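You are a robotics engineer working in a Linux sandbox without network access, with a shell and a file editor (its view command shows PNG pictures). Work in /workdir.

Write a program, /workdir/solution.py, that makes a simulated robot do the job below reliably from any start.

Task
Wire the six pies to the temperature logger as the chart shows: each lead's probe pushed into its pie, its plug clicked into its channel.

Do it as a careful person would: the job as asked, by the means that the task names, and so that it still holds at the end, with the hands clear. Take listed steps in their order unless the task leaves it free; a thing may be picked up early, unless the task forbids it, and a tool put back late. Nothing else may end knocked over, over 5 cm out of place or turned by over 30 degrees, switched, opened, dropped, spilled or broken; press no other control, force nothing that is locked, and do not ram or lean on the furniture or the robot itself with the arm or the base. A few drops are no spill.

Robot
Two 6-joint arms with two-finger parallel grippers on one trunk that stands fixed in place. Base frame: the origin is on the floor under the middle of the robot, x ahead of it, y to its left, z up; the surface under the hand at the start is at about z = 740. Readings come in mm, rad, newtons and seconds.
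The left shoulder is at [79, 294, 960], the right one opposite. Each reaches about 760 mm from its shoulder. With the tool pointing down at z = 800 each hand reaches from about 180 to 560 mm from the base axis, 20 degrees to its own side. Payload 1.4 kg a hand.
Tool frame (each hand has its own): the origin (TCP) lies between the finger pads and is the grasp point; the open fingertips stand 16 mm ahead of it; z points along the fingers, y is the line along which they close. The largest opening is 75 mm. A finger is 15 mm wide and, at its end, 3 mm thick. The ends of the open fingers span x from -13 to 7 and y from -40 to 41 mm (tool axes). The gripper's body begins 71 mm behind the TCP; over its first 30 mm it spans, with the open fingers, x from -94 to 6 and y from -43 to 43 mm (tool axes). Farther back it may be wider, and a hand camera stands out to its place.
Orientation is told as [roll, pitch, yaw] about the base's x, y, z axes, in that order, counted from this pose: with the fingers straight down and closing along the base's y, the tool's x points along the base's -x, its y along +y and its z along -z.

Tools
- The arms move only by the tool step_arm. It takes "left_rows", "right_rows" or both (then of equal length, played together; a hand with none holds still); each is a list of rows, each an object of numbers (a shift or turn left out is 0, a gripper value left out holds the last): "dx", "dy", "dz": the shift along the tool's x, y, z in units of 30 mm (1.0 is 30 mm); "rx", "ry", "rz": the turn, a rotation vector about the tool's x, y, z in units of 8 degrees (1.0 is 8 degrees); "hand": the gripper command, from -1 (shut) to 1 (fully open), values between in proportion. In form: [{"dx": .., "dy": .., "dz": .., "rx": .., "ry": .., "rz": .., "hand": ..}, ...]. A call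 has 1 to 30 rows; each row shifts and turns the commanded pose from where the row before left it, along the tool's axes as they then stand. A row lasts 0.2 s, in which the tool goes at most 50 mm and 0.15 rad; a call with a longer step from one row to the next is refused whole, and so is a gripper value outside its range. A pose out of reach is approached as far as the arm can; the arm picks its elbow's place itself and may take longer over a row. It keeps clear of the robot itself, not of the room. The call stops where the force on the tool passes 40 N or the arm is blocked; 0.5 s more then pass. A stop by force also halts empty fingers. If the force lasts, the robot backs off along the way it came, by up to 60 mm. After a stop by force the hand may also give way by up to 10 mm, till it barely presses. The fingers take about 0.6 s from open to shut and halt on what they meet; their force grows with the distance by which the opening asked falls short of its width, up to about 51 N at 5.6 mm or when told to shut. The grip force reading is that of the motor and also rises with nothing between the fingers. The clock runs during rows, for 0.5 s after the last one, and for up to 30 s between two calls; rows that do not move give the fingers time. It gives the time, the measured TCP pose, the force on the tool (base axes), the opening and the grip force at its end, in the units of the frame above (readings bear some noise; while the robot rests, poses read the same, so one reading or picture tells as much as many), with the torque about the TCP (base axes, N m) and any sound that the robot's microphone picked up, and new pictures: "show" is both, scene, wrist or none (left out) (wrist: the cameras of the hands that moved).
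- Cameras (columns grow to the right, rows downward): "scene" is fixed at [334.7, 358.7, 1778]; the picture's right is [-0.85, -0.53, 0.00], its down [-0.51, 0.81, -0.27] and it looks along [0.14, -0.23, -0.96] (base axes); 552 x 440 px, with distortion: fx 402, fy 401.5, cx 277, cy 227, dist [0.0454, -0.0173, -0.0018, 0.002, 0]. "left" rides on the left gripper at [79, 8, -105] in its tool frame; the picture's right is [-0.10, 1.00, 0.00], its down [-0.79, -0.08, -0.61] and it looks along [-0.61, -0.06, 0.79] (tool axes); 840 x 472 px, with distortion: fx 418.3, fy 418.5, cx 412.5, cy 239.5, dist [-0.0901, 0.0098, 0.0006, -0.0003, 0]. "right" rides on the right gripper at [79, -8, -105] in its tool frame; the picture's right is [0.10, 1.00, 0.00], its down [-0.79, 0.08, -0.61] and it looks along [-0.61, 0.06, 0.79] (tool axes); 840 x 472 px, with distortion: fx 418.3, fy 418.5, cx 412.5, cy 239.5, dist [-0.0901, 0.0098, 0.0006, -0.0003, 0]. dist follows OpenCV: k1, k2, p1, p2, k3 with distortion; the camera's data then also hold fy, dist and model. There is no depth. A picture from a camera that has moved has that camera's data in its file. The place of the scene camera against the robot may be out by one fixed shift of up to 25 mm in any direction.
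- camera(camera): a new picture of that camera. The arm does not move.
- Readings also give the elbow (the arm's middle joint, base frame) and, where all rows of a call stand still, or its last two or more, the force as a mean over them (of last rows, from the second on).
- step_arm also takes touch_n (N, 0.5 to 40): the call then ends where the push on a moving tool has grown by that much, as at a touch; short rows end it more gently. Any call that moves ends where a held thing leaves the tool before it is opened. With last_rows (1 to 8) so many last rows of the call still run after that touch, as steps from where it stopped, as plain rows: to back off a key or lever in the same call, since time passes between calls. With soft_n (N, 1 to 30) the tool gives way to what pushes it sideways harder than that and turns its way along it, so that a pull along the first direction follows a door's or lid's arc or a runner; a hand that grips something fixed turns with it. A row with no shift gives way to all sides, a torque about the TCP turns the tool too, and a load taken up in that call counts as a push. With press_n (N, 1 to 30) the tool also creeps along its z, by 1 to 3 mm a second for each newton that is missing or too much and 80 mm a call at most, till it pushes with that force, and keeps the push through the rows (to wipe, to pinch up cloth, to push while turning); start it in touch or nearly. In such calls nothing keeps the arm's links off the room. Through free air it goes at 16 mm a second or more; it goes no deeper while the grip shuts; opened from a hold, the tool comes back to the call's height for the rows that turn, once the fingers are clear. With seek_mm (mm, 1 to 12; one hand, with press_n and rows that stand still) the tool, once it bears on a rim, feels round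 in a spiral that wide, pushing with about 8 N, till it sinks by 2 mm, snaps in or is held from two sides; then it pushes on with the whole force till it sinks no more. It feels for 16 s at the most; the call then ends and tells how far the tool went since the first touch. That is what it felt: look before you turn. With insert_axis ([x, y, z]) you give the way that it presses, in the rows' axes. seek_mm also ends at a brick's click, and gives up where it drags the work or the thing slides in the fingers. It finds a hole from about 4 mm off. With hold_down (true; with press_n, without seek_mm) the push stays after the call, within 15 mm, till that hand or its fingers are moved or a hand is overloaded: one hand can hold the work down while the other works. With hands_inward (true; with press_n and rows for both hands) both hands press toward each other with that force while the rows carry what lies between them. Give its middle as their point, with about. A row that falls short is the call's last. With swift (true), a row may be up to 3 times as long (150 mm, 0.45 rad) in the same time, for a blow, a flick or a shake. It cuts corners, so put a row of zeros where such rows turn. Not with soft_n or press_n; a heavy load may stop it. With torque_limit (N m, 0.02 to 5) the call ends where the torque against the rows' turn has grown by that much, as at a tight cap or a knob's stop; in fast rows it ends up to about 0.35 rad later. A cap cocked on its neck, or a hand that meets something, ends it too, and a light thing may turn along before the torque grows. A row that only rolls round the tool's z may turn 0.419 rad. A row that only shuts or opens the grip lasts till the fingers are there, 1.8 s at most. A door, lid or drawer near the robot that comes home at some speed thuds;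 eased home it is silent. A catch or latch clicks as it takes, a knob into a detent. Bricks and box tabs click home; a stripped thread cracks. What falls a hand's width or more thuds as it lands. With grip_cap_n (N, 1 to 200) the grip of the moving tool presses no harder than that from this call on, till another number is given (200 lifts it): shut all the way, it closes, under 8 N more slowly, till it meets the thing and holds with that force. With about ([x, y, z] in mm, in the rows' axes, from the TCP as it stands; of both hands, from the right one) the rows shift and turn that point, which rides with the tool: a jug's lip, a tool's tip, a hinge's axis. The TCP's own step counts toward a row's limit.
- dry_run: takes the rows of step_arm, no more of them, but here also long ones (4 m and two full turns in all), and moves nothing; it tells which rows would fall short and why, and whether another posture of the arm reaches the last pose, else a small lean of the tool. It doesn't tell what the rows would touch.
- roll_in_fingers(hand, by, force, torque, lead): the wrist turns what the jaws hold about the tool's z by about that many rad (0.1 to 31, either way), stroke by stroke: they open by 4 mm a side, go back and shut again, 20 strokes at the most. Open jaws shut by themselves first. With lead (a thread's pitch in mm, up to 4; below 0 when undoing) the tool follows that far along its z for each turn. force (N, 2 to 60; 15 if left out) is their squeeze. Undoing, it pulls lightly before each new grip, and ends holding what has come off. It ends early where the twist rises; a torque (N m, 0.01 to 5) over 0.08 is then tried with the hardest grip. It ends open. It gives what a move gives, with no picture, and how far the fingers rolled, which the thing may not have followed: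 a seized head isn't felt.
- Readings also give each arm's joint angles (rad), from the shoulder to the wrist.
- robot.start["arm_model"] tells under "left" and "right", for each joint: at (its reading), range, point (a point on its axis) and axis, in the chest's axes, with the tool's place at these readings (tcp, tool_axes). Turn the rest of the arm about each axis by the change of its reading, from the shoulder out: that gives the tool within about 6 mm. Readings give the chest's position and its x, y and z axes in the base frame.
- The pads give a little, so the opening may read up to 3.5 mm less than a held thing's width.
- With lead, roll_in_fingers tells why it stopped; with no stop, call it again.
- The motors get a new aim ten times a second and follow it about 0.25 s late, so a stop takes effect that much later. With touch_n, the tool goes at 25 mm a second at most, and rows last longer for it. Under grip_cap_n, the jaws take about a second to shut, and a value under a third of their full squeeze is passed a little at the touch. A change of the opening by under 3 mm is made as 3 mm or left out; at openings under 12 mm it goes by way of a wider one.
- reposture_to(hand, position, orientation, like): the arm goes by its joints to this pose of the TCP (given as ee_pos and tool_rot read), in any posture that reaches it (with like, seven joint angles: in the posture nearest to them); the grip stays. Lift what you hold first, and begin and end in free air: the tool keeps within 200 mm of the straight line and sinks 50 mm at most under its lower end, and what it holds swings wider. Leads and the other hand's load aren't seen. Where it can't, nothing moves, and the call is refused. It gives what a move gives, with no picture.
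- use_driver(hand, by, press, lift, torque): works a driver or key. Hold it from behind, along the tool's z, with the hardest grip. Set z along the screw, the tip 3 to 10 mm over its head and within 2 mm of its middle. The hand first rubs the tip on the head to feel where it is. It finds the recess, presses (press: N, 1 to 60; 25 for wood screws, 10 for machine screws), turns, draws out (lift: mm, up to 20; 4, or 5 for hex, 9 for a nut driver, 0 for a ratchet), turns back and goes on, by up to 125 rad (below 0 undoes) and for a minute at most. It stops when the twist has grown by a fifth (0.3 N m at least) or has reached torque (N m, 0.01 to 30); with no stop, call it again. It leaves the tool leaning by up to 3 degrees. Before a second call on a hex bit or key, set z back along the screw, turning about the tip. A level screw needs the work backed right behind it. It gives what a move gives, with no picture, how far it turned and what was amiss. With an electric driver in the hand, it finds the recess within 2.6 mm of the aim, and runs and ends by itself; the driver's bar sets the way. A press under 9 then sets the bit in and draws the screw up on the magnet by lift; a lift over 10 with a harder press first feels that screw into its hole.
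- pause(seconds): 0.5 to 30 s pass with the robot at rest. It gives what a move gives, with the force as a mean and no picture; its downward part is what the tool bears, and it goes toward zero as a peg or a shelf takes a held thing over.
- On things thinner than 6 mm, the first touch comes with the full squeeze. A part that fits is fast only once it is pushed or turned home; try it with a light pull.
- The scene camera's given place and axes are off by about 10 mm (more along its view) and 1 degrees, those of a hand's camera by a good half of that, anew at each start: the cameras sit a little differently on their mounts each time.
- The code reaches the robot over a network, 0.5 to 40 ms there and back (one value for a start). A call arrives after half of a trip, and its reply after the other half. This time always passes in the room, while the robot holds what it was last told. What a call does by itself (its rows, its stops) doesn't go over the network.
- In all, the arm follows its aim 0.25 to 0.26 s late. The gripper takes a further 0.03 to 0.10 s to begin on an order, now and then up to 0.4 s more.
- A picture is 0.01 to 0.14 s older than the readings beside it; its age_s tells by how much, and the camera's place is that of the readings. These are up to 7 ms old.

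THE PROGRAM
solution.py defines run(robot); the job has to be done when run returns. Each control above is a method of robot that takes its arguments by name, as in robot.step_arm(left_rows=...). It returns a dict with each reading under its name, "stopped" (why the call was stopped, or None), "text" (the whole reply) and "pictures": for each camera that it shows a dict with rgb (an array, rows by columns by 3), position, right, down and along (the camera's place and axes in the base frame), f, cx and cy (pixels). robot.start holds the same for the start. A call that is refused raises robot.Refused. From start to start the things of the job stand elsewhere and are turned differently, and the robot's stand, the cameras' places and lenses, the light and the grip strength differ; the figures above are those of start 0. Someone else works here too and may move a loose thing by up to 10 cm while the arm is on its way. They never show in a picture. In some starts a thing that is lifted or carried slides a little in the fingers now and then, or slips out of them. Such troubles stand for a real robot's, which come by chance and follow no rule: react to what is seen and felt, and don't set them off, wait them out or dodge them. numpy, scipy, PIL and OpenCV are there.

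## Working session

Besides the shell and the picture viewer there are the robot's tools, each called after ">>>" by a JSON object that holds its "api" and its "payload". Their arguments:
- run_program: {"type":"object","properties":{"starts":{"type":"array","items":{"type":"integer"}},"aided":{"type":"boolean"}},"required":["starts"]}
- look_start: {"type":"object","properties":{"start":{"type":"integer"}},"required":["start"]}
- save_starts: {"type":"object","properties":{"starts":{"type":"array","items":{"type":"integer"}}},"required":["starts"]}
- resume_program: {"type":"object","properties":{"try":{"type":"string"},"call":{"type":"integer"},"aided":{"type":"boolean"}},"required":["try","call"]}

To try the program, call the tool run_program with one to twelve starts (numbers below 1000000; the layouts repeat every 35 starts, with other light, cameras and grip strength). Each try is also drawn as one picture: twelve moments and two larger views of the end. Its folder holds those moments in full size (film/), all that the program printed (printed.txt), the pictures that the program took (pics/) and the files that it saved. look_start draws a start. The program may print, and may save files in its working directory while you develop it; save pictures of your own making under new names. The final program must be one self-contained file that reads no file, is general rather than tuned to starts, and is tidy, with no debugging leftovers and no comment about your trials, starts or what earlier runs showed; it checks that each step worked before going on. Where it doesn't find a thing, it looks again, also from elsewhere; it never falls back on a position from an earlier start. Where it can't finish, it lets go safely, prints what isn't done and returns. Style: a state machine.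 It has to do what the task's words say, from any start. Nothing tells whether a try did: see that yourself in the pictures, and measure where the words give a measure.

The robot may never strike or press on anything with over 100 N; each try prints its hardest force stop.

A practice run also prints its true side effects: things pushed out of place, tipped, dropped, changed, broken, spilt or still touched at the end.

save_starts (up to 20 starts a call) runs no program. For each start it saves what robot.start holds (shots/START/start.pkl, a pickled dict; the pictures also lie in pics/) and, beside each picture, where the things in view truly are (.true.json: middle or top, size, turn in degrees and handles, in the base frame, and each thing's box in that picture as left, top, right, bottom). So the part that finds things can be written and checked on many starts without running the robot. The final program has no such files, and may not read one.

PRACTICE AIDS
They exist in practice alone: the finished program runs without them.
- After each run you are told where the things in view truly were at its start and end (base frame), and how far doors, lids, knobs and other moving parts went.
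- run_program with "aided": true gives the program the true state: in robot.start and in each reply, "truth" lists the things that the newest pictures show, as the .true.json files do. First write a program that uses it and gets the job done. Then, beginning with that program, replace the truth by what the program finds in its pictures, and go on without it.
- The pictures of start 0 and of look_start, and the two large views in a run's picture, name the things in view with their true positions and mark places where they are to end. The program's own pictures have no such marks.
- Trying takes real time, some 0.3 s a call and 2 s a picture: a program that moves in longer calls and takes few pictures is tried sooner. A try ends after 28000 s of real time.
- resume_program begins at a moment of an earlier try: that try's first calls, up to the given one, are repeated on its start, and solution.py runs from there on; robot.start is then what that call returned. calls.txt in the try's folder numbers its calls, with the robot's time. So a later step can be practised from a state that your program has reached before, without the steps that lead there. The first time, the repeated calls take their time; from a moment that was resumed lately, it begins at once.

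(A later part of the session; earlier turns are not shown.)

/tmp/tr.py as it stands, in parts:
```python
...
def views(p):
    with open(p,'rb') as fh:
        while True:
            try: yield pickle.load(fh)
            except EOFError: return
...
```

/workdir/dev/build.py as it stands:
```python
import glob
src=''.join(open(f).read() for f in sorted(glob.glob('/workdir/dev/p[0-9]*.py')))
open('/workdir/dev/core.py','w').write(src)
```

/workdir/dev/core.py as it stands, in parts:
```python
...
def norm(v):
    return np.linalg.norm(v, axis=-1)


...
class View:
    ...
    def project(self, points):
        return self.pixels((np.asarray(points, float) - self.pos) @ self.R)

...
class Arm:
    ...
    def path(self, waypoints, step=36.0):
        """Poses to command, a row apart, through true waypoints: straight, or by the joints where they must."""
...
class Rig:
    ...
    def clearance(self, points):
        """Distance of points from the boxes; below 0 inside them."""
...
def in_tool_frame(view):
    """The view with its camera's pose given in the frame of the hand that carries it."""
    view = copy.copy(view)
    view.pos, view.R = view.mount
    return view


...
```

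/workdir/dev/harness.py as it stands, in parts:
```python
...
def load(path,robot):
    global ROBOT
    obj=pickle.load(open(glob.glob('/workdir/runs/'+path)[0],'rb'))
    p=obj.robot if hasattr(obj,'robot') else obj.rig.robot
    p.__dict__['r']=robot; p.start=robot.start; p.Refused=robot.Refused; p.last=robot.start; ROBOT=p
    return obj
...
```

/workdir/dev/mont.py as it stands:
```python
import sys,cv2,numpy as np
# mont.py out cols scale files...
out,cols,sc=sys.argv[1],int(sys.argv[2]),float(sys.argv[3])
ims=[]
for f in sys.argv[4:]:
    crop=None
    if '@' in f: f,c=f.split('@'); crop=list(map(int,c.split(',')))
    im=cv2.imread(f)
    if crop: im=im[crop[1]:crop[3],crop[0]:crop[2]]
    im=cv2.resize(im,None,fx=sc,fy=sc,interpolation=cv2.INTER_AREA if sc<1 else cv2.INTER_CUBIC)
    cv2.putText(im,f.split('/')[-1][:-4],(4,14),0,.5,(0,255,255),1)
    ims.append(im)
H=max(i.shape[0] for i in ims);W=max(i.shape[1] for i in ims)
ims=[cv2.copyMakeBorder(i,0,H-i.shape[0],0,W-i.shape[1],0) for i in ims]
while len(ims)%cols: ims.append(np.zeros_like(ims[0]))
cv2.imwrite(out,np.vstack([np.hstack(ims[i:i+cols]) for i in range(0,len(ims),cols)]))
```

View /workdir/runs/017_start1/film.png

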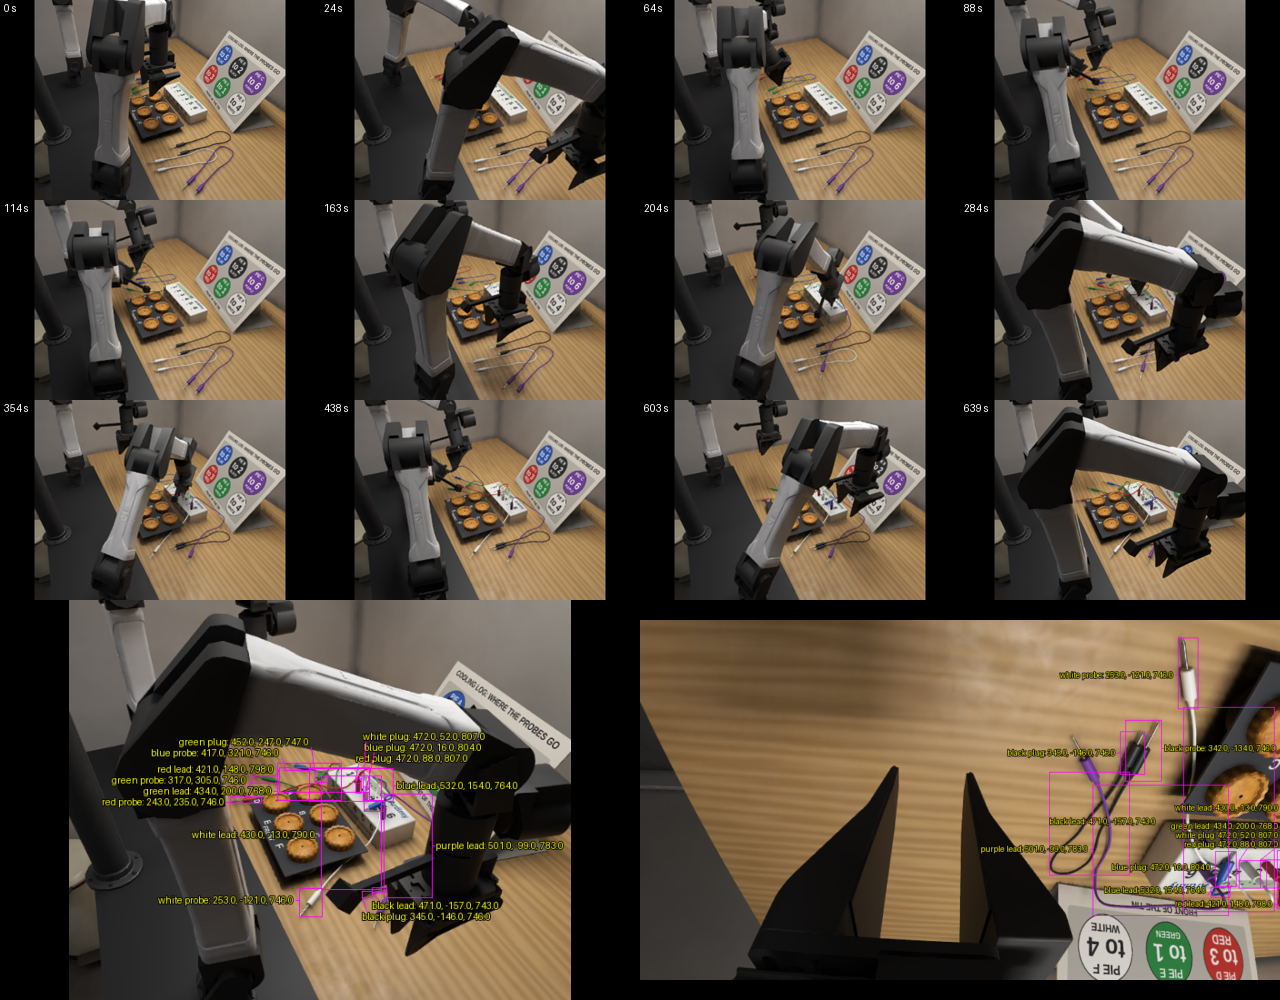

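```bash
cd /workdir; python3 dev/build.py; cat > dev/t21.py <<'E'
import sys,glob; sys.path.insert(0,'dev')
from core import *
import harness as H, pickle
for run in sorted(glob.glob('runs/017*')):
    cks=sorted(glob.glob(run+'/ck/*.pkl'),key=lambda f:int(f.split('/')[-1].split('_')[0]))
    vs=[]
    fh=open(run+'/views.pkl','rb')
    while 1:
        try: vs.append(pickle.load(fh))
        except EOFError: break
    for f in cks:
        if f.endswith('release.pkl'):
            n=int(f.split('/')[-1].split('_')[0]); c=f.split('/')[-1].split('_')[1]
            tr=[(v.n,t) for v in vs for t in (v.truth or []) if t['name']==c+' probe']
            if not tr: continue
            b=[t for k,t in tr if k<n-60] or [tr[0][1]]; a=[t for k,t in tr if k>n]
            if not a: continue
            rig=pickle.load(open(f,'rb')).rig
            print(run[-6:],c,'tin',rig.tin,'first',tr[0][1]['centre'],'before',b[-1]['centre'],round(b[-1]['yaw']+90),'after',a[0]['centre'],round(a[0].get('yaw',0)+90),'gap',rig.clearance(np.array(a[0]['centre'])+[0,0,10.]).round())
E
python3 dev/t21.py; for s in 0 1 2 3 5 8; do echo == $s; grep -h "holes\|plug_enter" runs/017_start$s/log.txt | head -7 | cut -c1-170; done
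```

```text
start1 purple tin [316.6  70.4  -1.1] first [300.0, -285.0, 746.0] before [300.0, -285.0, 746.0] 20 after [304.0, -235.0, 746.0] 229 gap 178.0
start1 red tin [316.6  70.3  -1.1] first [275.0, 465.0, 746.0] before [275.0, 465.0, 746.0] 10 after [360.0, 328.0, 746.0] 121 gap 131.0
start1 white tin [316.8  70.3  -1. ] first [238.0, -164.0, 746.0] before [238.0, -164.0, 746.0] -11 after [254.0, -122.0, 746.0] 212 gap 65.0
start2 purple tin [280.4 -28.    2.8] first [395.0, -408.0, 746.0] before [396.0, -407.0, 746.0] -10 after [383.0, -406.0, 746.0] -86 gap 239.0
start3 green tin [308.6 -30.3  -0.6] first [308.0, 166.0, 746.0] before [308.0, 168.0, 746.0] -14 after [324.0, 180.0, 746.0] 150 gap 82.0
start3 red tin [309.2 -30.8  -0.7] first [332.0, 412.0, 746.0] before [332.0, 412.0, 746.0] -14 after [374.0, 274.0, 747.0] 120 gap 178.0
start5 red tin [372.4 -15.6  -5.6] first [450.0, 402.0, 746.0] before [450.0, 402.0, 746.0] -29 after [472.0, 279.0, 747.0] 123 gap 175.0
start5 white tin [372.7 -15.2  -5.5] first [443.0, -298.0, 746.0] before [443.0, -298.0, 746.0] -8 after [433.0, -294.0, 747.0] 63 gap 143.0
start5 green tin [372.  -15.6  -5.5] first [309.0, 191.0, 746.0] before [317.0, 212.0, 746.0] 137 after [325.0, 180.0, 746.0] -34 gap 62.0
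start5 black tin [371.9 -15.6  -5.5] first [442.0, -206.0, 746.0] before [441.0, -200.0, 746.0] 6 after [325.0, -143.0, 746.0] 183 gap 3.0
start8 red tin [323.4  58.4  -3.9] first [382.0, 555.0, 746.0] before [382.0, 555.0, 746.0] 2 after [417.0, 337.0, 746.0] -57 gap 156.0
start8 green tin [326.9  64.1  -2.9] first [288.0, 296.0, 746.0] before [293.0, 309.0, 746.0] 140 after [298.0, 314.0, 746.0] 128 gap 120.0
== 0
[104 118] STATE green_plug_enter
[106 120] holes [(7, [-7.1, 2.0]), (9, [-12.4, 3.4])]
[146 178] STATE purple_plug_enter
[148 179] holes [(9, [-10.0, 6.5]), (10, [-6.2, 6.4]), (11, [-2.4, 6.5])]
[150 181] holes [(8, [-11.4, -2.2]), (9, [-8.1, -1.6]), (10, [-4.9, -1.0]), (11, [-1.7, -0.2])]
[232 297] STATE red_plug_enter
[234 299] holes [(8, [-14.0, -0.1]), (9, [-10.3, 0.1]), (10, [6.8, 7.3])]
== 1
[103 122] STATE green_plug_enter
[105 124] holes [(6, [0.4, 0.1]), (7, [0.3, 0.1]), (8, [0.3, 0.1])]
[107 125] holes [(6, [1.6, 0.1]), (7, [1.6, -0.1]), (8, [1.5, -0.2])]
[179 196] STATE purple_plug_enter
[181 198] holes [(9, [-1.0, 0.1]), (10, [-1.0, 0.2]), (11, [-0.8, 0.4])]
[183 200] holes [(9, [-0.4, 0.6]), (10, [-0.3, 0.5]), (11, [-0.2, 0.7])]
[229 258] STATE red_plug_enter
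== 2
[95 106] STATE green_plug_enter
[97 108] holes [(6, [1.0, -0.5]), (7, [1.0, -0.5]), (8, [1.0, -0.6])]
[99 109] holes [(6, [-0.0, -0.1]), (7, [-0.1, -0.1]), (8, [-0.1, 0.1])]
[185 208] STATE purple_plug_enter
[187 210] holes [(9, [0.6, 0.3]), (10, [0.6, 0.3]), (11, [0.6, 0.4])]
[189 211] holes [(9, [0.5, 0.3]), (10, [0.6, 0.3]), (11, [0.7, 0.3])]
[262 294] STATE red_plug_enter
== 3
[98 112] STATE green_plug_enter
[100 114] holes [(6, [0.1, -0.3]), (8, [-0.1, -0.2])]
[102 116] holes [(6, [-0.2, -0.3]), (8, [-0.4, -0.2])]
[170 190] STATE purple_plug_enter
[172 192] holes [(9, [0.4, 1.2]), (10, [0.5, 1.1]), (11, [0.7, 1.0])]
[174 194] holes [(9, [0.5, 0.5]), (10, [0.6, 0.4]), (11, [0.8, 0.2])]
[252 274] STATE red_plug_enter
== 5
[144 167] STATE purple_plug_enter
[146 169] holes [(9, [0.3, 1.0]), (10, [0.5, 1.0])]
[180 212] STATE red_plug_enter
[182 215] holes [(7, [-0.0, 1.1]), (8, [-0.2, 1.2]), (9, [-0.1, 1.2]), (10, [-0.2, 1.2])]
[184 216] holes [(7, [0.7, 0.2]), (8, [0.7, -0.0]), (9, [0.8, -0.4]), (10, [0.8, -0.9])]
[238 281] STATE white_plug_enter
[240 283] holes [(7, [-0.2, -0.2]), (9, [0.0, 0.5]), (11, [0.4, 1.2])]
== 8
[99 116] STATE green_plug_enter
[101 118] holes [(7, [0.1, 0.6]), (8, [0.1, 0.9])]
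[137 163] STATE purple_plug_enter
[139 165] holes [(9, [-0.4, 1.1]), (10, [-0.3, 1.1]), (11, [-0.1, 1.1])]
[141 167] holes [(9, [-0.9, -0.2]), (10, [-0.8, -0.1]), (11, [-0.5, 0.2])]
[184 224] STATE red_plug_enter
[186 226] holes [(7, [-1.0, 0.7]), (8, [-1.0, 1.1]), (9, [-0.8, 1.5]), (10, [-0.8, 1.9])]
```

```bash
cd /workdir; python3 dev/mont.py tmp/m.png 3 0.5 $(ls runs/017_start*/dbg/*left.png | head -12)
```

```text
(no output)
```

View /workdir/tmp/m.png

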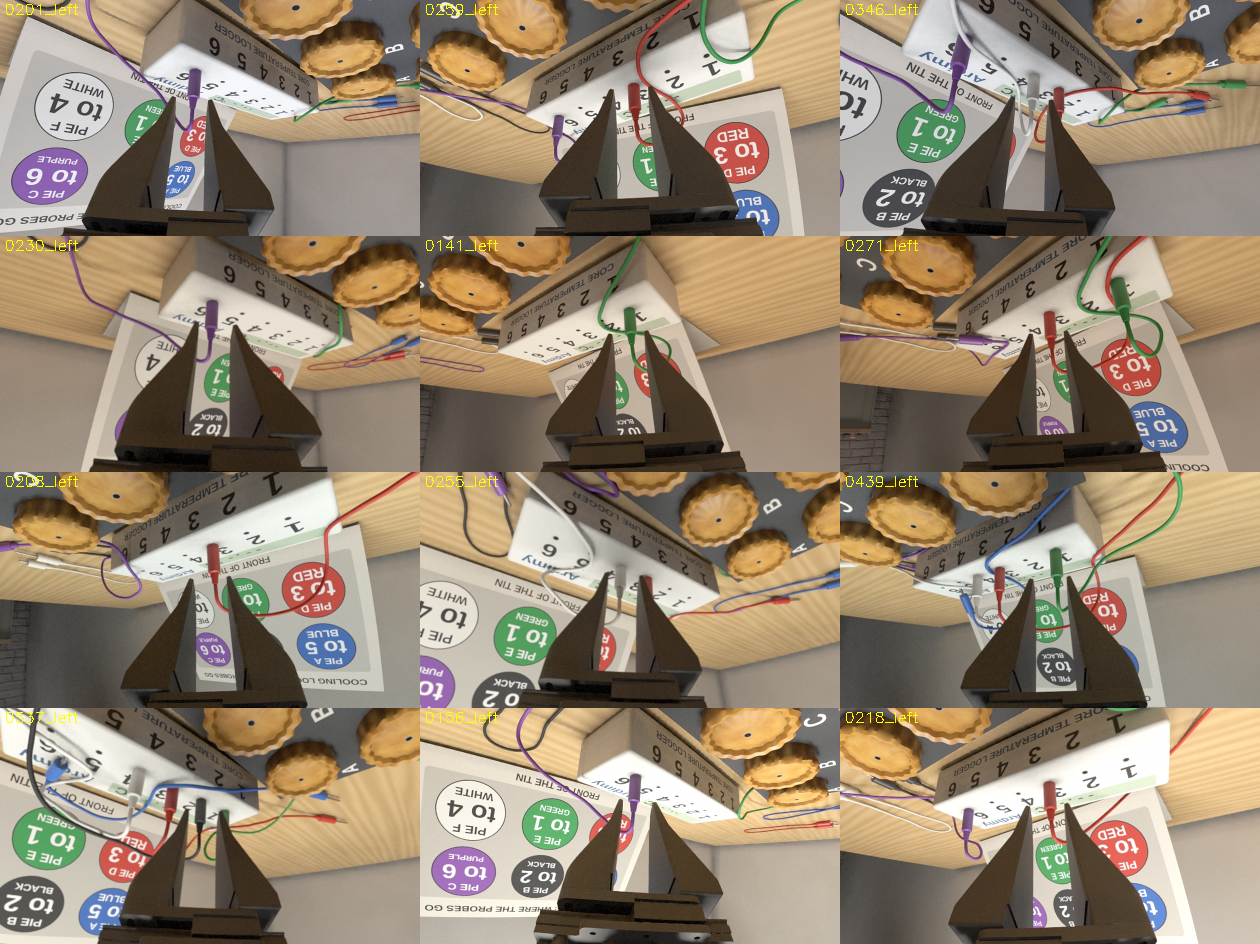

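```bash
cd /workdir; cat > dev/t22.py <<'E'
import sys,glob; sys.path.insert(0,'dev')
from core import *
import harness as H, pickle
for run in sorted(glob.glob('runs/017*')):
    fh=open(run+'/views.pkl','rb'); last={}
    while 1:
        try: v=pickle.load(fh)
        except EOFError: break
        for t in v.truth or []:
            if not t['name'].endswith(('plug','probe','lead')):
                c=np.array(t['centre']); k=t['name']
                if k not in last or norm(c-last[k])>2.5:
                    if k in last or k in('pie A','logger','tin') or 'logger' in k or 'tin' in k: print(run[-6:],v.n,v.tag,k,c,t.get('yaw'),v.tin,v.logger)
                    last[k]=c
print(last.keys())
E
python3 dev/t22.py | cut -c1-170 | head -60; ls runs/017_start0/dbg | head -20; ls runs/017_start0/film
```

```text
start1 23 survey pie tin [322.  59. 766.] -93.0 [315.7  54.1   0.1] [465.7  54.1   0.1]
start1 33 survey temperature logger [490.  70. 767.] -90.0 [311.1  60.5  -3.3] [455.   70.8  -0.3]
start2 36 survey pie tin [272. -28. 766.] -86.0 [290.7 -20.8   4.8] [429.2 -23.5   2.2]
start2 187 purple_plug_enter temperature logger [435. -31. 767.] -88.0 [280.2 -27.8   2.7] [418.6 -35.6   0.1]
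dict_keys([])
0065_ends.png
0067_ends.png
0069_refit.png
0071_refit.png
0074_refit.png
0079_refit.png
0082_hand.png
0093_watch.png
0103_watch.png
0106_hand.png
0107_trouble.png
0112_ends.png
0114_ends.png
0116_refit.png
0118_refit.png
0122_refit.png
0125_hand.png
0135_watch.png
0145_watch.png
0148_hand.png
00_0s.png
01_36s.png
02_64s.png
03_101s.png
04_129s.png
05_181s.png
06_225s.png
07_313s.png
08_388s.png
09_531s.png
10_625s.png
11_725s.png
```

```bash
cd /workdir; F=runs/017_start0/film; python3 dev/mont.py tmp/m.png 2 1 $F/02_64s.png $F/03_101s.png $F/04_129s.png $F/05_181s.png; python3 - <<'E'
import cv2; print(cv2.imread('/workdir/tmp/m.png').shape)
E
grep -n "STATE\|TROUBLE\|RESYNC" runs/017_start0/log.txt | head -20; sed -n 100,112p runs/017_start0/trace.txt | cut -c1-220; ls runs/017_start0/pics | sed -n 60,90p
```

```text
(800, 1280, 3)
1:[0 0] STATE survey
2:[63 61] STATE choose
3:[63 61] STATE green_plug_seek
6:[67 64] STATE green_plug_pick
21:[81 77] RESYNC left None [12.5 -1.4 -7.7]
23:[82 77] STATE green_plug_swing
43:[104 118] STATE green_plug_enter
46:[106 120] TROUBLE the hole is not seen
47:[106 120] STATE green_plug_recover
48:[110 125] RESYNC left None [-6.   1.8 17.2]
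49:[110 125] STATE choose
50:[110 125] STATE purple_plug_seek
53:[114 129] STATE purple_plug_pick
64:[125 138] STATE purple_plug_swing
83:[146 178] STATE purple_plug_enter
121:[174 206] TROUBLE the tip does not find its hole
122:[174 206] STATE purple_plug_recover
123:[176 207] RESYNC right stopped in row 2 (right hand): the force on the tool passed its limit at 98 N (the readings are from after the stop); the commanded pose is now the measured one [31.4 14.4 33.9]
124:[178 211] STATE choose
125:[178 211] STATE red_plug_seek
100 110.1 step_arm {'right_rows': 5} [396.1, 198.6, 908.9] F[-0.3, 0.8, -0.7] w0.0 g35.4
101 111.3 step_arm {'left_rows': 1, 'grip_cap_n': 200} [398.2, 212.7, 955.3] F[-1.3, 0.0, -0.6] w10.6 g50.7
102 114.7 step_arm {'right_rows': 14} [325.9, 113.4, 1013.6] F[-2.7, -3.9, -3.1] w0.0 g36.5
103 114.7 camera {'camera': 'right'}
104 118.2 step_arm {'right_rows': 14} [262.2, -355.2, 951.0] F[1.2, 0.4, 1.3] w0.0 g35.9
105 120.2 step_arm {'left_rows': 7} [559.8, 161.1, 873.2] F[0.7, 0.1, 1.6] w10.6 g51.1
106 120.2 camera {'camera': 'left'}
107 120.2 camera {'camera': 'left'}
108 121.5 step_arm {'left_rows': 2} [559.8, 161.3, 873.7] F[0.1, -0.5, 0.0] w29.4 g0.0
109 122.4 step_arm {'left_rows': 2} [550.5, 164.6, 900.6] F[5.6, -2.0, -0.4] w29.4 g0.0
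110 125.0 step_arm {'left_rows': 10, 'right_rows': 10} [264.4, 342.0, 967.2] F[-2.7, -1.2, -2.0] w29.4 g0.1 [261.8, -355.3, 951.0] F[1.0, -0.6, 1.0] w0.0 g35.8
111 126.7 step_arm {'right_rows': 6} [273.0, -179.1, 924.2] F[-3.4, -2.9, -1.7] w74.9 g0.1
112 126.7 camera {'camera': 'right'}
062_right.png
064_right.json
064_right.png
066_right.json
066_right.png
068_right.json
068_right.png
071_right.json
071_right.png
074_left.json
074_left.png
077_left.json
077_left.png
079_left.json
079_left.png
081_left.json
081_left.png
085_left.json
085_left.png
090_left.json
090_left.png
094_left.json
094_left.png
108_right.json
108_right.png
121_right.json
121_right.png
124_left.json
124_left.png
125_left.json
125_left.png
```

View /workdir/tmp/m.png

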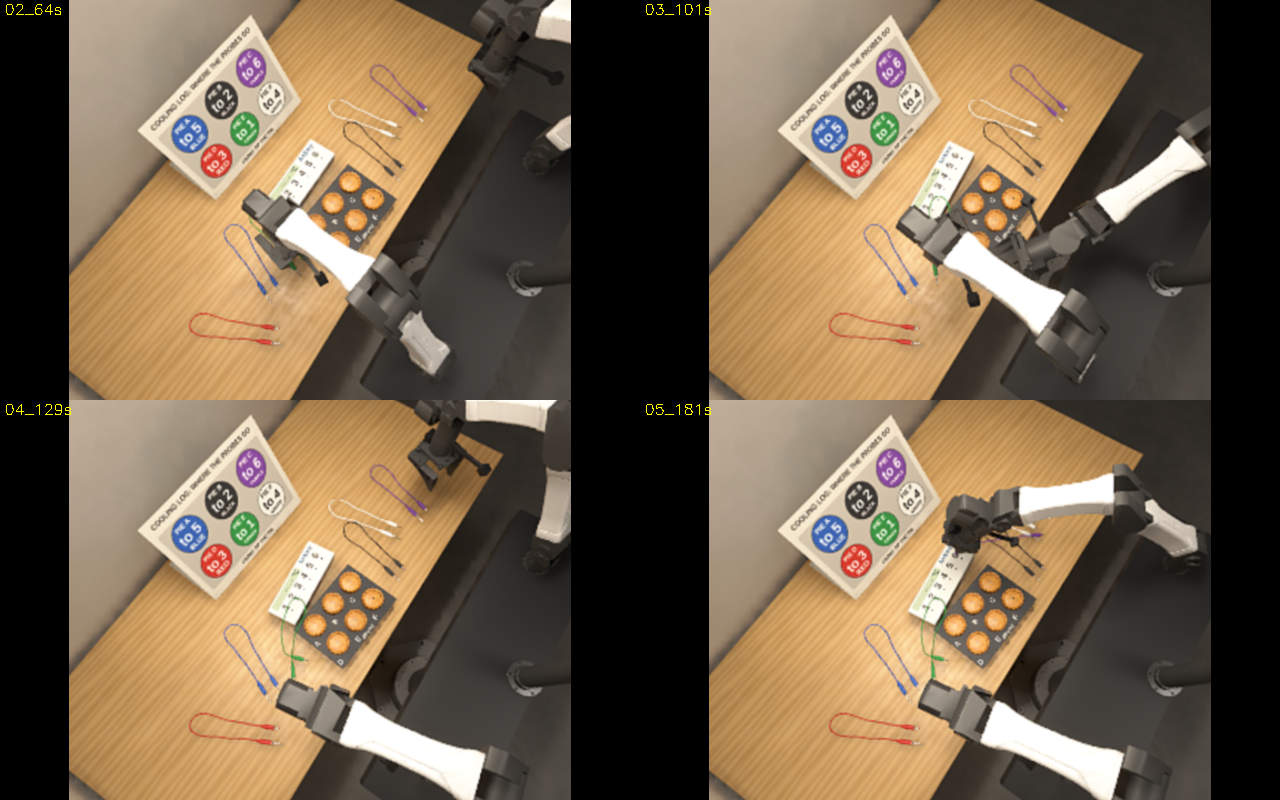

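```bash
cd /workdir; sed -n 3,36p runs/017_start0/log.txt | cut -c1-170; sed -n 62,90p runs/017_start0/trace.txt | cut -c1-150; P=runs/017_start0/pics; python3 dev/mont.py tmp/m.png 3 0.5 $P/074_left.png $P/077_left.png $P/079_left.png $P/081_left.png $P/085_left.png $P/090_left.png $P/094_left.png $P/108_right.png $P/124_left.png
```

```text
[63 61] STATE green_plug_seek
[65 61] ends green | probe [473.3 297.9 745.8] -15 q0.57 s0.87 l0.13 f1.00 True | plug [461.4 261.7 745.8] -15 q0.59 s0.87 l0.32 f1.00 True
[67 64] ends green | probe [473.9 298.2 745.8] -14 q0.79 s1.21 l0.30 f1.00 True | plug [460.8 262.2 745.8] -15 q0.82 s1.09 l0.43 f1.00 True
[67 64] STATE green_plug_pick
[67 64] grasp plan 8.0 0.0 gap 9 room 0.65
[69 66] refit [ 3.3 -1.2  0. ] -15.0 q0.89 seen1.00
[71 67] refit [0.4 0.7 0. ] -15.0 q0.88 seen1.00
[72 68] nudge left asked [  3.6  -2.  -10.8] left [-0.7  1.6 -0.3] F [-1.6  0.1  0.6]
[73 70] nudge left asked [-0.3  1.5 -3.3] left [-0.7  0.  -2.5] F [-0.7 -0.7  1.9]
[74 70] refit [0.3 0.4 0. ] -15.2 q0.87 seen1.00
[74 70] at table [1.9 0.5 0.5] table 741.7
[75 71] nudge left asked [-2.7  1.3  7.1] left [-0.5 -0.3  2.5] F [ 1.8 -0.2  0. ]
[76 72] nudge left asked [ 0.1 -0.5 -2.5] left [-0.   0.4 -0.8] F [-1.2  1.1  0.9]
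[77 73] nudge left asked [ 0.4  0.3 -3.7] left [-1.1 -1.4 -0.7] F [-0.6  0.4  2.1]
[78 74] nudge left asked [-0.7 -1.5 -3.6] left [-0.2  0.2 -3.4] F [-1.3  1.1  2.2]
[79 74] refit [-0.2 -2.4  0. ] -15.2 q0.89 seen1.00
[79 74] at table [ 0.1 -2.3  0.8] table 741.3
[80 75] gripped 10.6 [0.6 2.2 0.8]
[81 77] RESYNC left None [12.5 -1.4 -7.7]
[82 77] in hand [ 0.4 -0.1  9.8] [ 99.3   0.5 -11.9] q0.78 seen0.63 w10.6
[82 77] STATE green_plug_swing
[82 77] meeting [-30. 130.  35.  20.] room 0.47
[85 85] nudge right asked [ 16.1  24.2 -13.3] left [-2.1 -0.1  0.4] F [-2.2 -3.5 -0.5]
[86 86] nudge right asked [-2.1 -0.1  0.4] left [ 1.7 -1.5  0.4] F [1.1 1.8 0.9]
[88 89] nudge right asked [ -1.7  -8.  -18.5] left [-2.3 -1.9 -8.6] F [0.  0.1 1.4]
[88 89] pushed 82 reached 98 aim 43 lever 26 [ 1.2 -1.1  0.1] 11.2 5.9
[89 92] nudge right asked [  6.1 -13.9 -22.6] left [  3.8  -7.9 -14.3] F [0.5 0.6 0. ]
[89 92] pushed 42 reached 77 aim 43 lever 25 [-0.5 -1.  -0.2] 11.5 4.3
[90 93] nudge right asked [ 17.1 -18.3 -17.2] left [ 6.6 -8.4 -7.5] F [-0.9 -0.6  0.6]
[90 93] pushed 8 reached 39 aim 43 lever 23 [-0.2  0.7 -0.1] 11.5 4.6
[93 98] watch [-7.5  0.1  2.7] swing 56.6 q0.46 seen0.35
[95 103] nudge right asked [ 18.   26.1 -14.4] left [-2.1 -1.6 -0.8] F [-1.1  0.   1. ]
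[96 104] nudge right asked [-2.1 -1.6 -0.8] left [ 2.  -2.8  1.5] F [2.2 1.4 0. ]
[98 106] nudge right asked [ 10.4 -15.  -12.1] left [ 0.4 -2.5 -2.1] F [ 1.   2.  -0.5]
62 57.4 camera {'camera': 'right'}
63 60.7 step_arm {'right_rows': 13} [257.2, -357.1, 950.4] F[-1.0, 0.8, -1.3] w0.0 g36.2
64 61.4 step_arm {'left_rows': 1} [279.1, 342.0, 924.7] F[-3.1, -0.8, 0.1] w74.9 g0.1
65 61.4 camera {'camera': 'left'}
66 63.7 step_arm {'left_rows': 6} [448.5, 259.6, 883.1] F[-6.4, 0.1, 0.1] w74.9 g0.1
67 63.7 camera {'camera': 'left'}
68 65.8 step_arm {'left_rows': 3} [442.2, 254.2, 803.7] F[1.6, -0.3, 1.1] w22.1 g0.1
69 65.8 camera {'camera': 'left'}
70 67.0 step_arm {'left_rows': 3} [461.5, 249.2, 767.9] F[0.4, 1.2, 1.3] w22.1 g0.1
71 67.0 camera {'camera': 'left'}
72 68.4 step_arm {'left_rows': 4} [465.5, 245.5, 757.5] F[-1.6, 0.1, 0.6] w22.1 g0.0
73 69.5 step_arm {'left_rows': 3} [466.1, 247.9, 756.6] F[-0.7, -0.7, 1.9] w22.1 g0.0
74 69.5 camera {'camera': 'left'}
75 70.8 step_arm {'left_rows': 3} [464.1, 250.4, 761.6] F[1.8, -0.2, 0.0] w22.1 g0.0
76 71.9 step_arm {'left_rows': 3} [464.0, 249.1, 759.6] F[-1.2, 1.1, 0.9] w22.1 g0.1
77 73.1 step_arm {'left_rows': 3} [465.6, 250.7, 756.4] F[-0.6, 0.4, 2.1] w22.1 g0.2
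78 74.2 step_arm {'left_rows': 3} [465.1, 249.0, 756.2] F[-1.3, 1.1, 2.2] w22.1 g0.1
79 74.2 camera {'camera': 'left'}
80 75.2 step_arm {'left_rows': 1, 'grip_cap_n': 200} [465.8, 250.2, 756.2] F[0.8, 0.6, 0.7] w10.6 g51.3
81 77.0 step_arm {'left_rows': 6} [479.8, 247.7, 840.0] F[3.9, -0.7, -5.2] w10.6 g50.9
82 77.0 camera {'camera': 'left'}
83 78.8 step_arm {'left_rows': 6} [395.3, 213.7, 953.0] F[2.2, -0.7, 0.3] w10.6 g51.8
84 83.4 step_arm {'right_rows': 20} [358.5, 201.7, 957.3] F[-3.1, -6.0, 0.0] w0.0 g36.1
85 85.3 step_arm {'right_rows': 7} [375.2, 226.7, 944.0] F[-2.2, -3.5, -0.5] w0.0 g35.9
86 86.5 step_arm {'right_rows': 3} [371.9, 227.8, 944.1] F[1.1, 1.8, 0.9] w0.0 g35.9
87 87.7 step_arm {'left_rows': 1, 'grip_cap_n': 3} [394.8, 214.7, 953.4] F[1.2, -0.4, 0.2] w11.2 g6.2
88 89.2 step_arm {'right_rows': 5} [372.3, 222.5, 934.1] F[0.0, 0.1, 1.4] w0.0 g35.4
89 91.5 step_arm {'right_rows': 6} [374.6, 217.1, 925.7] F[0.5, 0.6, 0.0] w0.0 g35.8
90 93.2 step_arm {'right_rows': 6} [384.8, 206.8, 915.7] F[-0.9, -0.6, 0.6] w0.0 g36.4
```

View /workdir/tmp/m.png

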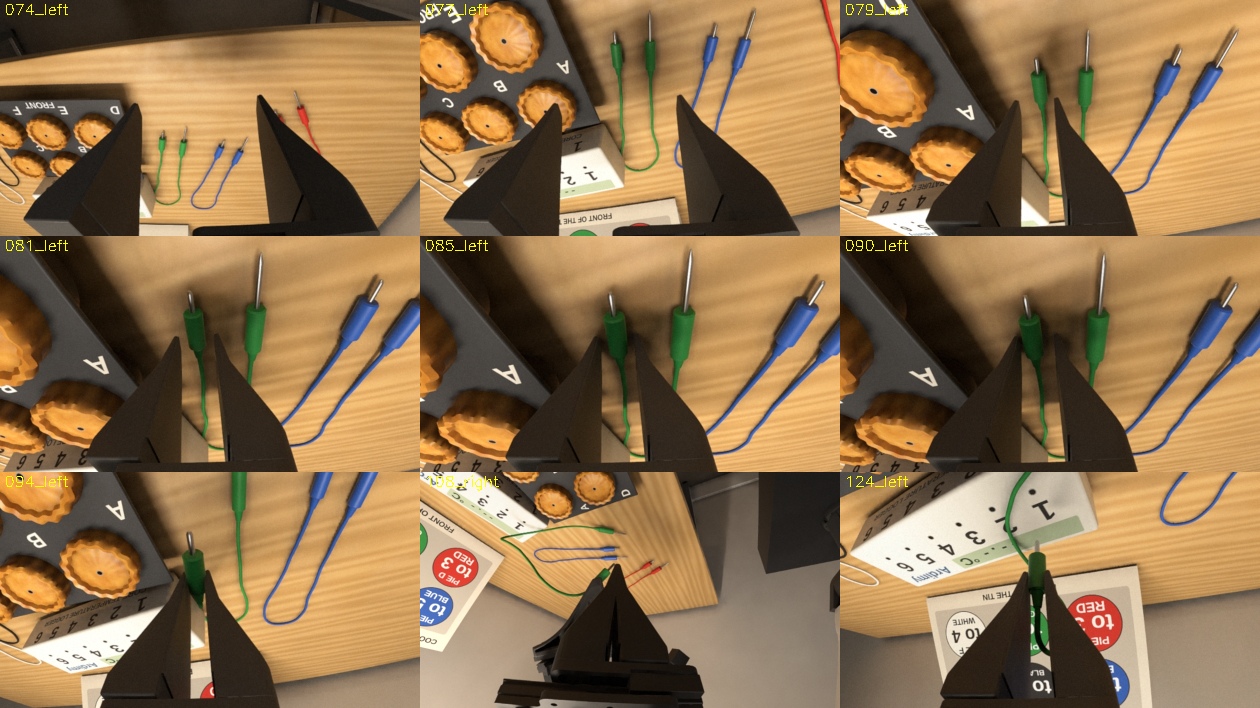

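```bash
cd /workdir; P=runs/017_start0/pics; python3 dev/mont.py tmp/m.png 3 1.6 $P/074_left.png@200,250,460,472 $P/077_left.png@280,180,540,402 $P/079_left.png@300,250,560,472 $P/090_left.png@300,250,560,472 $P/094_left.png@280,200,540,422 $P/108_right.png@100,20,360,242; ls $P | sed -n 30,60p | grep png | tr '\n' ' '
```

```text
025_left.png 028_left.png 030_left.png 032_left.png 035_left.png 037_left.png 040_left.png 042_left.png 044_left.png 046_left.png 050_right.png 052_right.png 055_right.png 057_right.png 059_right.png 062_right.png 
```

View /workdir/tmp/m.png

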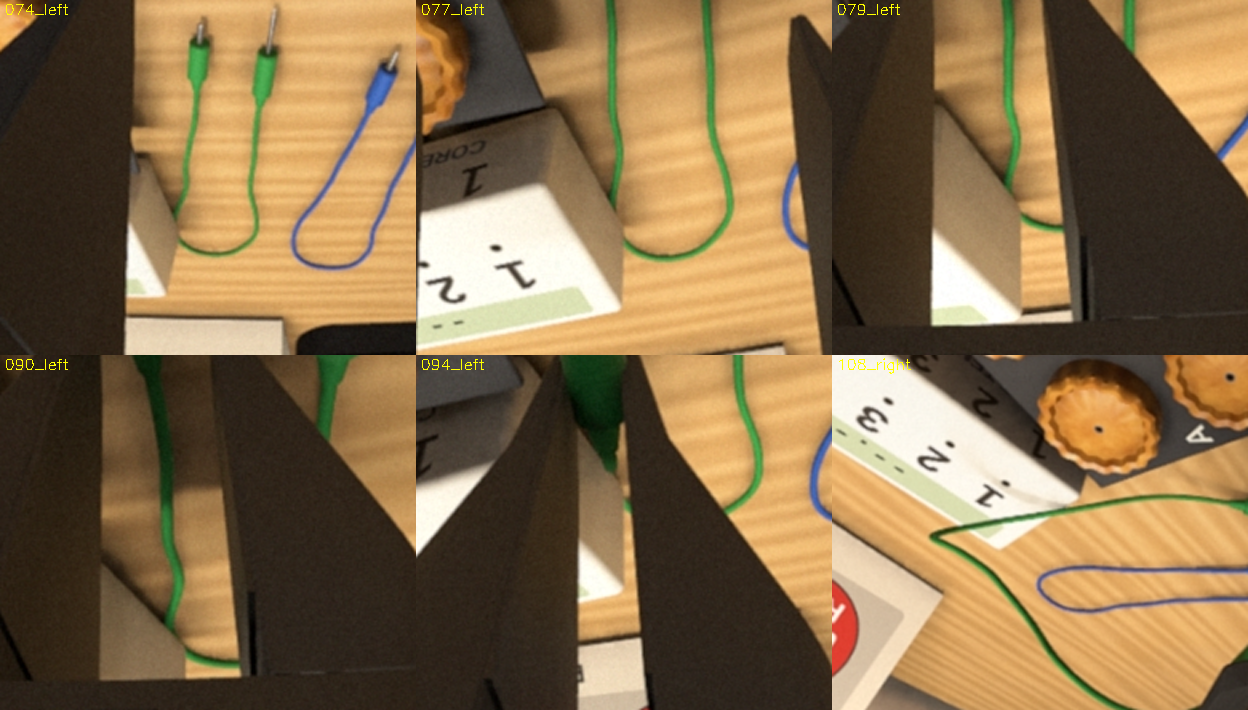

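```bash
cd /workdir
grep -h -B1 "TROUBLE" runs/017_start*/log.txt | grep -v "^--" | cut -c1-150 | paste - - | cut -c1-220; grep -c . runs/017_start*/log.txt; grep -H "refit.*q0.[0-4]\|in hand.*q0.[0-4]\|in hand.*q-" runs/017_start*/log.txt | cut -c10-130
```

```text
[106 120] holes [(7, [-7.1, 2.0]), (9, [-12.4, 3.4])]	[106 120] TROUBLE the hole is not seen
[174 206] nudge right asked [-14.5  -7.7  -7.8] left [-14.7  -6.9  -7.7] F [3.2 0.5 8.8]	[174 206] TROUBLE the tip does not find its hole
[269 328] nudge left asked [ 3.5 -0.  14. ] left [1.5 0.1 2.8] F [-3.4  0.4 -1. ]	[269 328] TROUBLE the tip does not find its hole
[313 383] STATE white_plug_enter	[313 383] TROUBLE a pose is out of the right arm's reach
[387 459] nudge right asked [-0.3 -0.5 14.1] left [1.7 1.7 6.9] F [-1.5  0.3 -0.4]	[387 459] TROUBLE the tip does not find its hole
[425 510] holes [(11, [6.2, -1.7])]	[425 510] TROUBLE the hole is not seen
[468 569] holes [(8, [-10.2, 3.4]), (9, [-6.2, 3.3])]	[468 569] TROUBLE the hole is not seen
[500 611] holes [(9, [-7.4, -0.2])]	[500 611] TROUBLE the hole is not seen
[522 634] ends red | probe [431.9 259.1 745.8] -9 q0.78 s0.86 l0.17 f1.00 True	[522 634] TROUBLE the red plug is not found
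[553 662] refit [0.6 6.  0. ] 32.5 q0.28 seen1.00	[553 662] TROUBLE the white plug has moved
[579 691] ends black | probe [421.8 -54.6 745.8] 31 q0.75 s0.94 l0.23 f1.00 False	[579 691] TROUBLE the black plug is not found
[605 721] ends blue | probe [530.1 331.9 745.8] -56 q0.53 s0.77 l0.17 f1.00 True	[605 721] TROUBLE the blue plug is not found
[148 157] nudge left asked [ 0.8 -0.4 14. ] left [ 2.3 -0.4  2.6] F [ 0.1 -0.6 -0.9]	[148 157] TROUBLE the tip does not find its hole
[367 404] ends black	[367 404] TROUBLE the black plug is not found
[450 488] nudge left asked [ 1.   2.1 14. ] left [1.9 0.  4.8] F [ 0.1 -0.6 -1.5]	[450 488] TROUBLE the tip does not find its hole
[532 572] nudge left asked [-3.2  0.7 13.9] left [2.6 1.8 2.3] F [ 0.1  0.6 -0.7]	[532 572] TROUBLE the tip does not find its hole
[558 604] ends black	[558 604] TROUBLE the black plug is not found
[588 635] ends blue | probe [405.2 329.  745.8] -46 q0.65 s1.01 l0.20 f1.00 True	[588 635] TROUBLE the blue plug is not found
[142 145] nudge left asked [ 0.7  0.3 14. ] left [0.2 0.1 0.9] F [-1.2  0.  -0.1]	[142 145] TROUBLE the tip does not find its hole
[280 312] press 0 [-10.7  12.4 -25.4] [-3.8  2.8  6.4] None False	[280 312] TROUBLE the red plug does not snap in
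[355 392] nudge right asked [ 0.5  0.4 14. ] left [ 0.3 -0.1  2.9] F [ 0.4 -0.6 -1. ]	[355 392] TROUBLE the tip does not find its hole
[431 472] nudge right asked [-1.2 -3.6 14. ] left [1.5 0.4 3.7] F [-0.9  0.6 -1. ]	[431 472] TROUBLE the tip does not find its hole
[458 498] gripped 1.5 [0.9 6.  0.1]	[458 498] TROUBLE the fingers did not close on the blue plug alone
[519 571] press 0 [  3.7   2.3 -14.8] [-1.5  1.8  1. ] None False	[519 571] TROUBLE the green plug does not snap in
[553 614] ends red | plug [684.4 154.2 745.8] -0 q0.36 s0.62 l0.00 f0.84 False | plug [685.  173.1 745.8] -166 q0.39 s0.60 l0.15 f0.82 False | plug [6	[553 614] TROUBLE the red plug is not found
[579 644] ends white	[579 644] TROUBLE the white plug is not found
[601 666] ends black	[601 666] TROUBLE the black plug is not found
[628 692] gripped 1.3 [-2.6  1.8  0. ]	[628 692] TROUBLE the fingers did not close on the blue plug alone
[216 228] nudge right asked [-2.3 -1.2 14. ] left [-0.   0.9  1.5] F [ 2.4  1.  -1.9]	[216 228] TROUBLE the tip does not find its hole
[280 301] refit [-0.2 -1.2  0. ] 8.2 q0.24 seen1.00	[280 301] TROUBLE the white plug has moved
[346 395] holes []	[346 395] TROUBLE the hole is not seen
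[380 442] holes [(11, [-1.7, -0.2])]	[380 442] TROUBLE the hole is not seen
[408 472] ends purple | plug [415.1 -88.1 745.8] 41 q0.52 s0.52 l0.00 f1.00 False	[408 472] TROUBLE the purple plug is not found
[424 486] refit [-0.  -0.5  0. ] 9.4 q0.29 seen1.00	[424 486] TROUBLE the white plug has moved
[444 507] ends black | probe [ 424.6 -194.6  745.8] 27 q0.72 s0.99 l0.23 f1.00 True	[444 507] TROUBLE the black plug is not found
[466 530] ends blue | probe [405.6 200.8 745.8] -64 q0.74 s1.17 l0.39 f1.00 True	[466 530] TROUBLE the blue plug is not found
[100 104] watch [ 9.7 -0.1  3.4] swing 69.2 q0.30 seen1.00	[100 104] TROUBLE the held green plug is not seen from the side
[146 169] holes [(9, [0.3, 1.0]), (10, [0.5, 1.0])]	[146 169] TROUBLE the hole is not seen
[278 319] gripped 1.6 [0.7 0.9 0. ]	[278 319] TROUBLE the fingers did not close on the black plug alone
[355 398] nudge left asked [ 0.9 -1.2 14. ] left [ 1.1 -2.6  7. ] F [ 0.5 -0.2 -0.4]	[355 398] TROUBLE the tip does not find its hole
[472 529] ends purple | plug [ 518.3 -197.2  745.8] -146 q0.82 s1.03 l0.37 f1.00 False	[472 529] TROUBLE the purple plug is not found
[556 626] ends blue | probe [449.2 172.3 745.8] -68 q0.67 s0.88 l0.22 f1.00 True	[556 626] TROUBLE the blue plug is not found
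[101 118] holes [(7, [0.1, 0.6]), (8, [0.1, 0.9])]	[101 118] TROUBLE the hole is not seen
[284 326] nudge right asked [ 0.   0.8 14. ] left [2.9 2.7 3.6] F [ 5.7  3.7 -1. ]	[284 326] TROUBLE the tip does not find its hole
[359 412] nudge right asked [-3.6  2.   6.2] left [-1.2  1.2 -0.5] F [-1.5 -1.5 -1.8]	[359 412] TROUBLE the tip does not find its hole
[437 493] nudge left asked [-1.8  1.  14. ] left [1.5 0.5 3.8] F [-0.3  0.1  0.4]	[437 493] TROUBLE the tip does not find its hole
[527 596] ends white	[527 596] TROUBLE the white plug is not found
[549 619] ends black	[549 619] TROUBLE the black plug is not found
[581 658] ends blue	[581 658] TROUBLE the blue plug is not found
runs/017_start0/log.txt:560
runs/017_start1/log.txt:607
runs/017_start2/log.txt:640
runs/017_start3/log.txt:430
runs/017_start5/log.txt:528
runs/017_start8/log.txt:558
start0/log.txt:[148 179] in hand [1.2 0.  6.2] [55.3  0.8 83.3] q0.42 seen0.74 w10.6
start0/log.txt:[150 181] in hand [1.4 0.1 5.7] [56.   1.  82.8] q0.40 seen0.73 w10.6
start0/log.txt:[301 360] in hand [-2.3 -0.3 10.7] [99.9  2.5  2. ] q0.43 seen0.72 w10.6
start0/log.txt:[468 569] in hand [ 0.   0.3 10.6] [60.9 -0.6 79.3] q0.44 seen0.64 w10.6
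start0/log.txt:[500 611] in hand [-4.8  0.  12.8] [64.7 -0.4 76.3] q0.36 seen0.75 w10.6
start0/log.txt:[553 662] refit [0.6 6.  0. ] 32.5 q0.28 seen1.00
start1/log.txt:[270 298] refit [-0.9 -0.7  0. ] -0.6 q0.43 seen1.00
start1/log.txt:[275 302] refit [3.8 0.  0. ] -0.2 q0.34 seen1.00
start1/log.txt:[283 310] in hand [1.6 0.1 9.9] [100.    0.4   2.2] q0.41 seen0.76 w10.4
start1/log.txt:[299 337] in hand [ 2.   0.2 10.6] [51.1 -0.4 85.9] q0.16 seen0.76 w10.4
start1/log.txt:[301 339] in hand [ 3.4  0.5 10.1] [52.4 -1.6 85.2] q0.09 seen0.77 w10.4
start1/log.txt:[489 539] in hand [-0.2 -0.3  5.9] [34.4  1.  93.9] q0.48 seen0.63 w10.4
start2/log.txt:[187 210] in hand [-0.3  0.1 12.2] [56.   0.3 82.8] q0.48 seen0.61 w10.6
start2/log.txt:[264 296] in hand [ 0.9  0.6 15.3] [57.1 -1.1 82.1] q0.08 seen0.59 w0.0
start2/log.txt:[266 298] in hand [ 0.9 -0.5 15.2] [57.1  3.1 82. ] q0.04 seen0.58 w0.0
start2/log.txt:[299 330] in hand [-3.8 -0.1 10.3] [100.    0.9   1.6] q0.44 seen0.59 w10.6
start2/log.txt:[313 357] in hand [-0.6 -0.4 10.8] [46.   1.6 88.8] q0.23 seen0.64 w10.6
start2/log.txt:[315 359] in hand [-1.5 -0.5 10. ] [46.4  0.9 88.6] q0.13 seen0.61 w10.6
start2/log.txt:[446 486] refit [ 2.7 -3.8  0. ] 32.6 q0.40 seen1.00
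start2/log.txt:[451 491] refit [ 0.1 -5.2  0. ] 33.8 q0.42 seen0.99
start2/log.txt:[501 552] in hand [-3.   0.9  8.4] [40.7  3.6 91.2] q0.28 seen0.47 w0.0
start2/log.txt:[503 554] in hand [-3.5 -0.5  7.6] [40.7  5.5 91.2] q0.09 seen0.45 w0.0
start3/log.txt:[172 192] in hand [ 0.4  0.3 11.9] [61.2 -0.2 79.1] q0.45 seen0.77 w10.3
start3/log.txt:[280 301] refit [-0.2 -1.2  0. ] 8.2 q0.24 seen1.00
start3/log.txt:[420 482] refit [ 0.7 -0.6  0. ] 9.8 q0.38 seen1.00
start3/log.txt:[424 486] refit [-0.  -0.5  0. ] 9.4 q0.29 seen1.00
start5/log.txt:[146 169] in hand [-0.5  0.2 14.3] [57.9  0.4 81.5] q0.37 seen0.75 w10.2
start5/log.txt:[217 248] refit [ 3.1 -1.1  0. ] -9.2 q0.44 seen1.00
start5/log.txt:[224 254] in hand [-0.9  0.6 11.6] [99.9  1.1  3.6] q0.48 seen0.78 w10.6
start5/log.txt:[240 283] in hand [ 0.6  0.2 13.7] [35.  -0.1 93.7] q0.12 seen0.73 w10.2
start5/log.txt:[242 285] in hand [ 0.5  0.2 13.7] [35.2 -0.1 93.6] q0.14 seen0.73 w10.2
start5/log.txt:[491 546] refit [ 4.9 -0.8  0. ] -8.4 q0.42 seen1.00
start8/log.txt:[139 165] in hand [-1.   0.1 11.6] [67.3  0.5 74. ] q0.31 seen0.62 w10.6
start8/log.txt:[141 167] in hand [-0.8  0.1 11.7] [66.7  0.7 74.5] q0.30 seen0.62 w10.6
start8/log.txt:[227 263] refit [ 2.8 -0.9  0. ] -11.1 q0.37 seen1.00
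start8/log.txt:[231 266] refit [ 1.1 -0.9  0. ] -12.6 q0.46 seen1.00
start8/log.txt:[234 269] in hand [ 0.7  0.1 10.5] [99.9  4.4 -1.9] q0.45 seen0.67 w10.4
start8/log.txt:[249 296] in hand [ 0.2  0.7 10.2] [23.8 -2.  97.1] q0.03 seen0.62 w10.4
start8/log.txt:[251 298] in hand [ 0.6  0.3 10.8] [22.7 -2.7 97.3] q0.05 seen0.59 w10.4
start8/log.txt:[301 342] refit [-0.6 -0.5  0. ] -6.5 q0.49 seen1.00
start8/log.txt:[398 462] in hand [-4.3 -0.2 13.9] [31.1 -0.4 95. ] q0.47 seen0.73 w10.6
start8/log.txt:[480 547] in hand [-1.8  0.1 11.9] [48.  -1.1 87.7] q0.49 seen0.71 w10.4
```

```bash
cd /workdir; cat > dev/t23.py <<'E'
import sys; sys.path.insert(0,'dev')
from ev import *
ims=[]
for run in ['017_start%d'%k for k in (0,1,2,3,5,8)]:
    vs=views(run); last=None
    for v in vs:
        if v.tag.endswith('enter') and v.tag!=last and v.width>5 and v.tag.split('_')[0] in('white','black','purple'):
            load(v); t=in_tool_frame(v); c=t.project(np.array([14,0,32.])).astype(int)
            im=cv2.resize(v.rgb[c[1]-60:c[1]+70,c[0]-45:c[0]+45,::-1],None,fx=2.3,fy=2.3,interpolation=cv2.INTER_CUBIC)
            cv2.putText(im,f'{run[-1]}.{v.n}',(2,14),0,.5,(0,255,255),1); ims.append(im)
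        last=v.tag
print(len(ims))
while len(ims)%6: ims.append(ims[0]*0)
cv2.imwrite('tmp/m.png',np.vstack([np.hstack(ims[i:i+6]) for i in range(0,len(ims),6)]))
E
python3 dev/t23.py
```

```text
16
```

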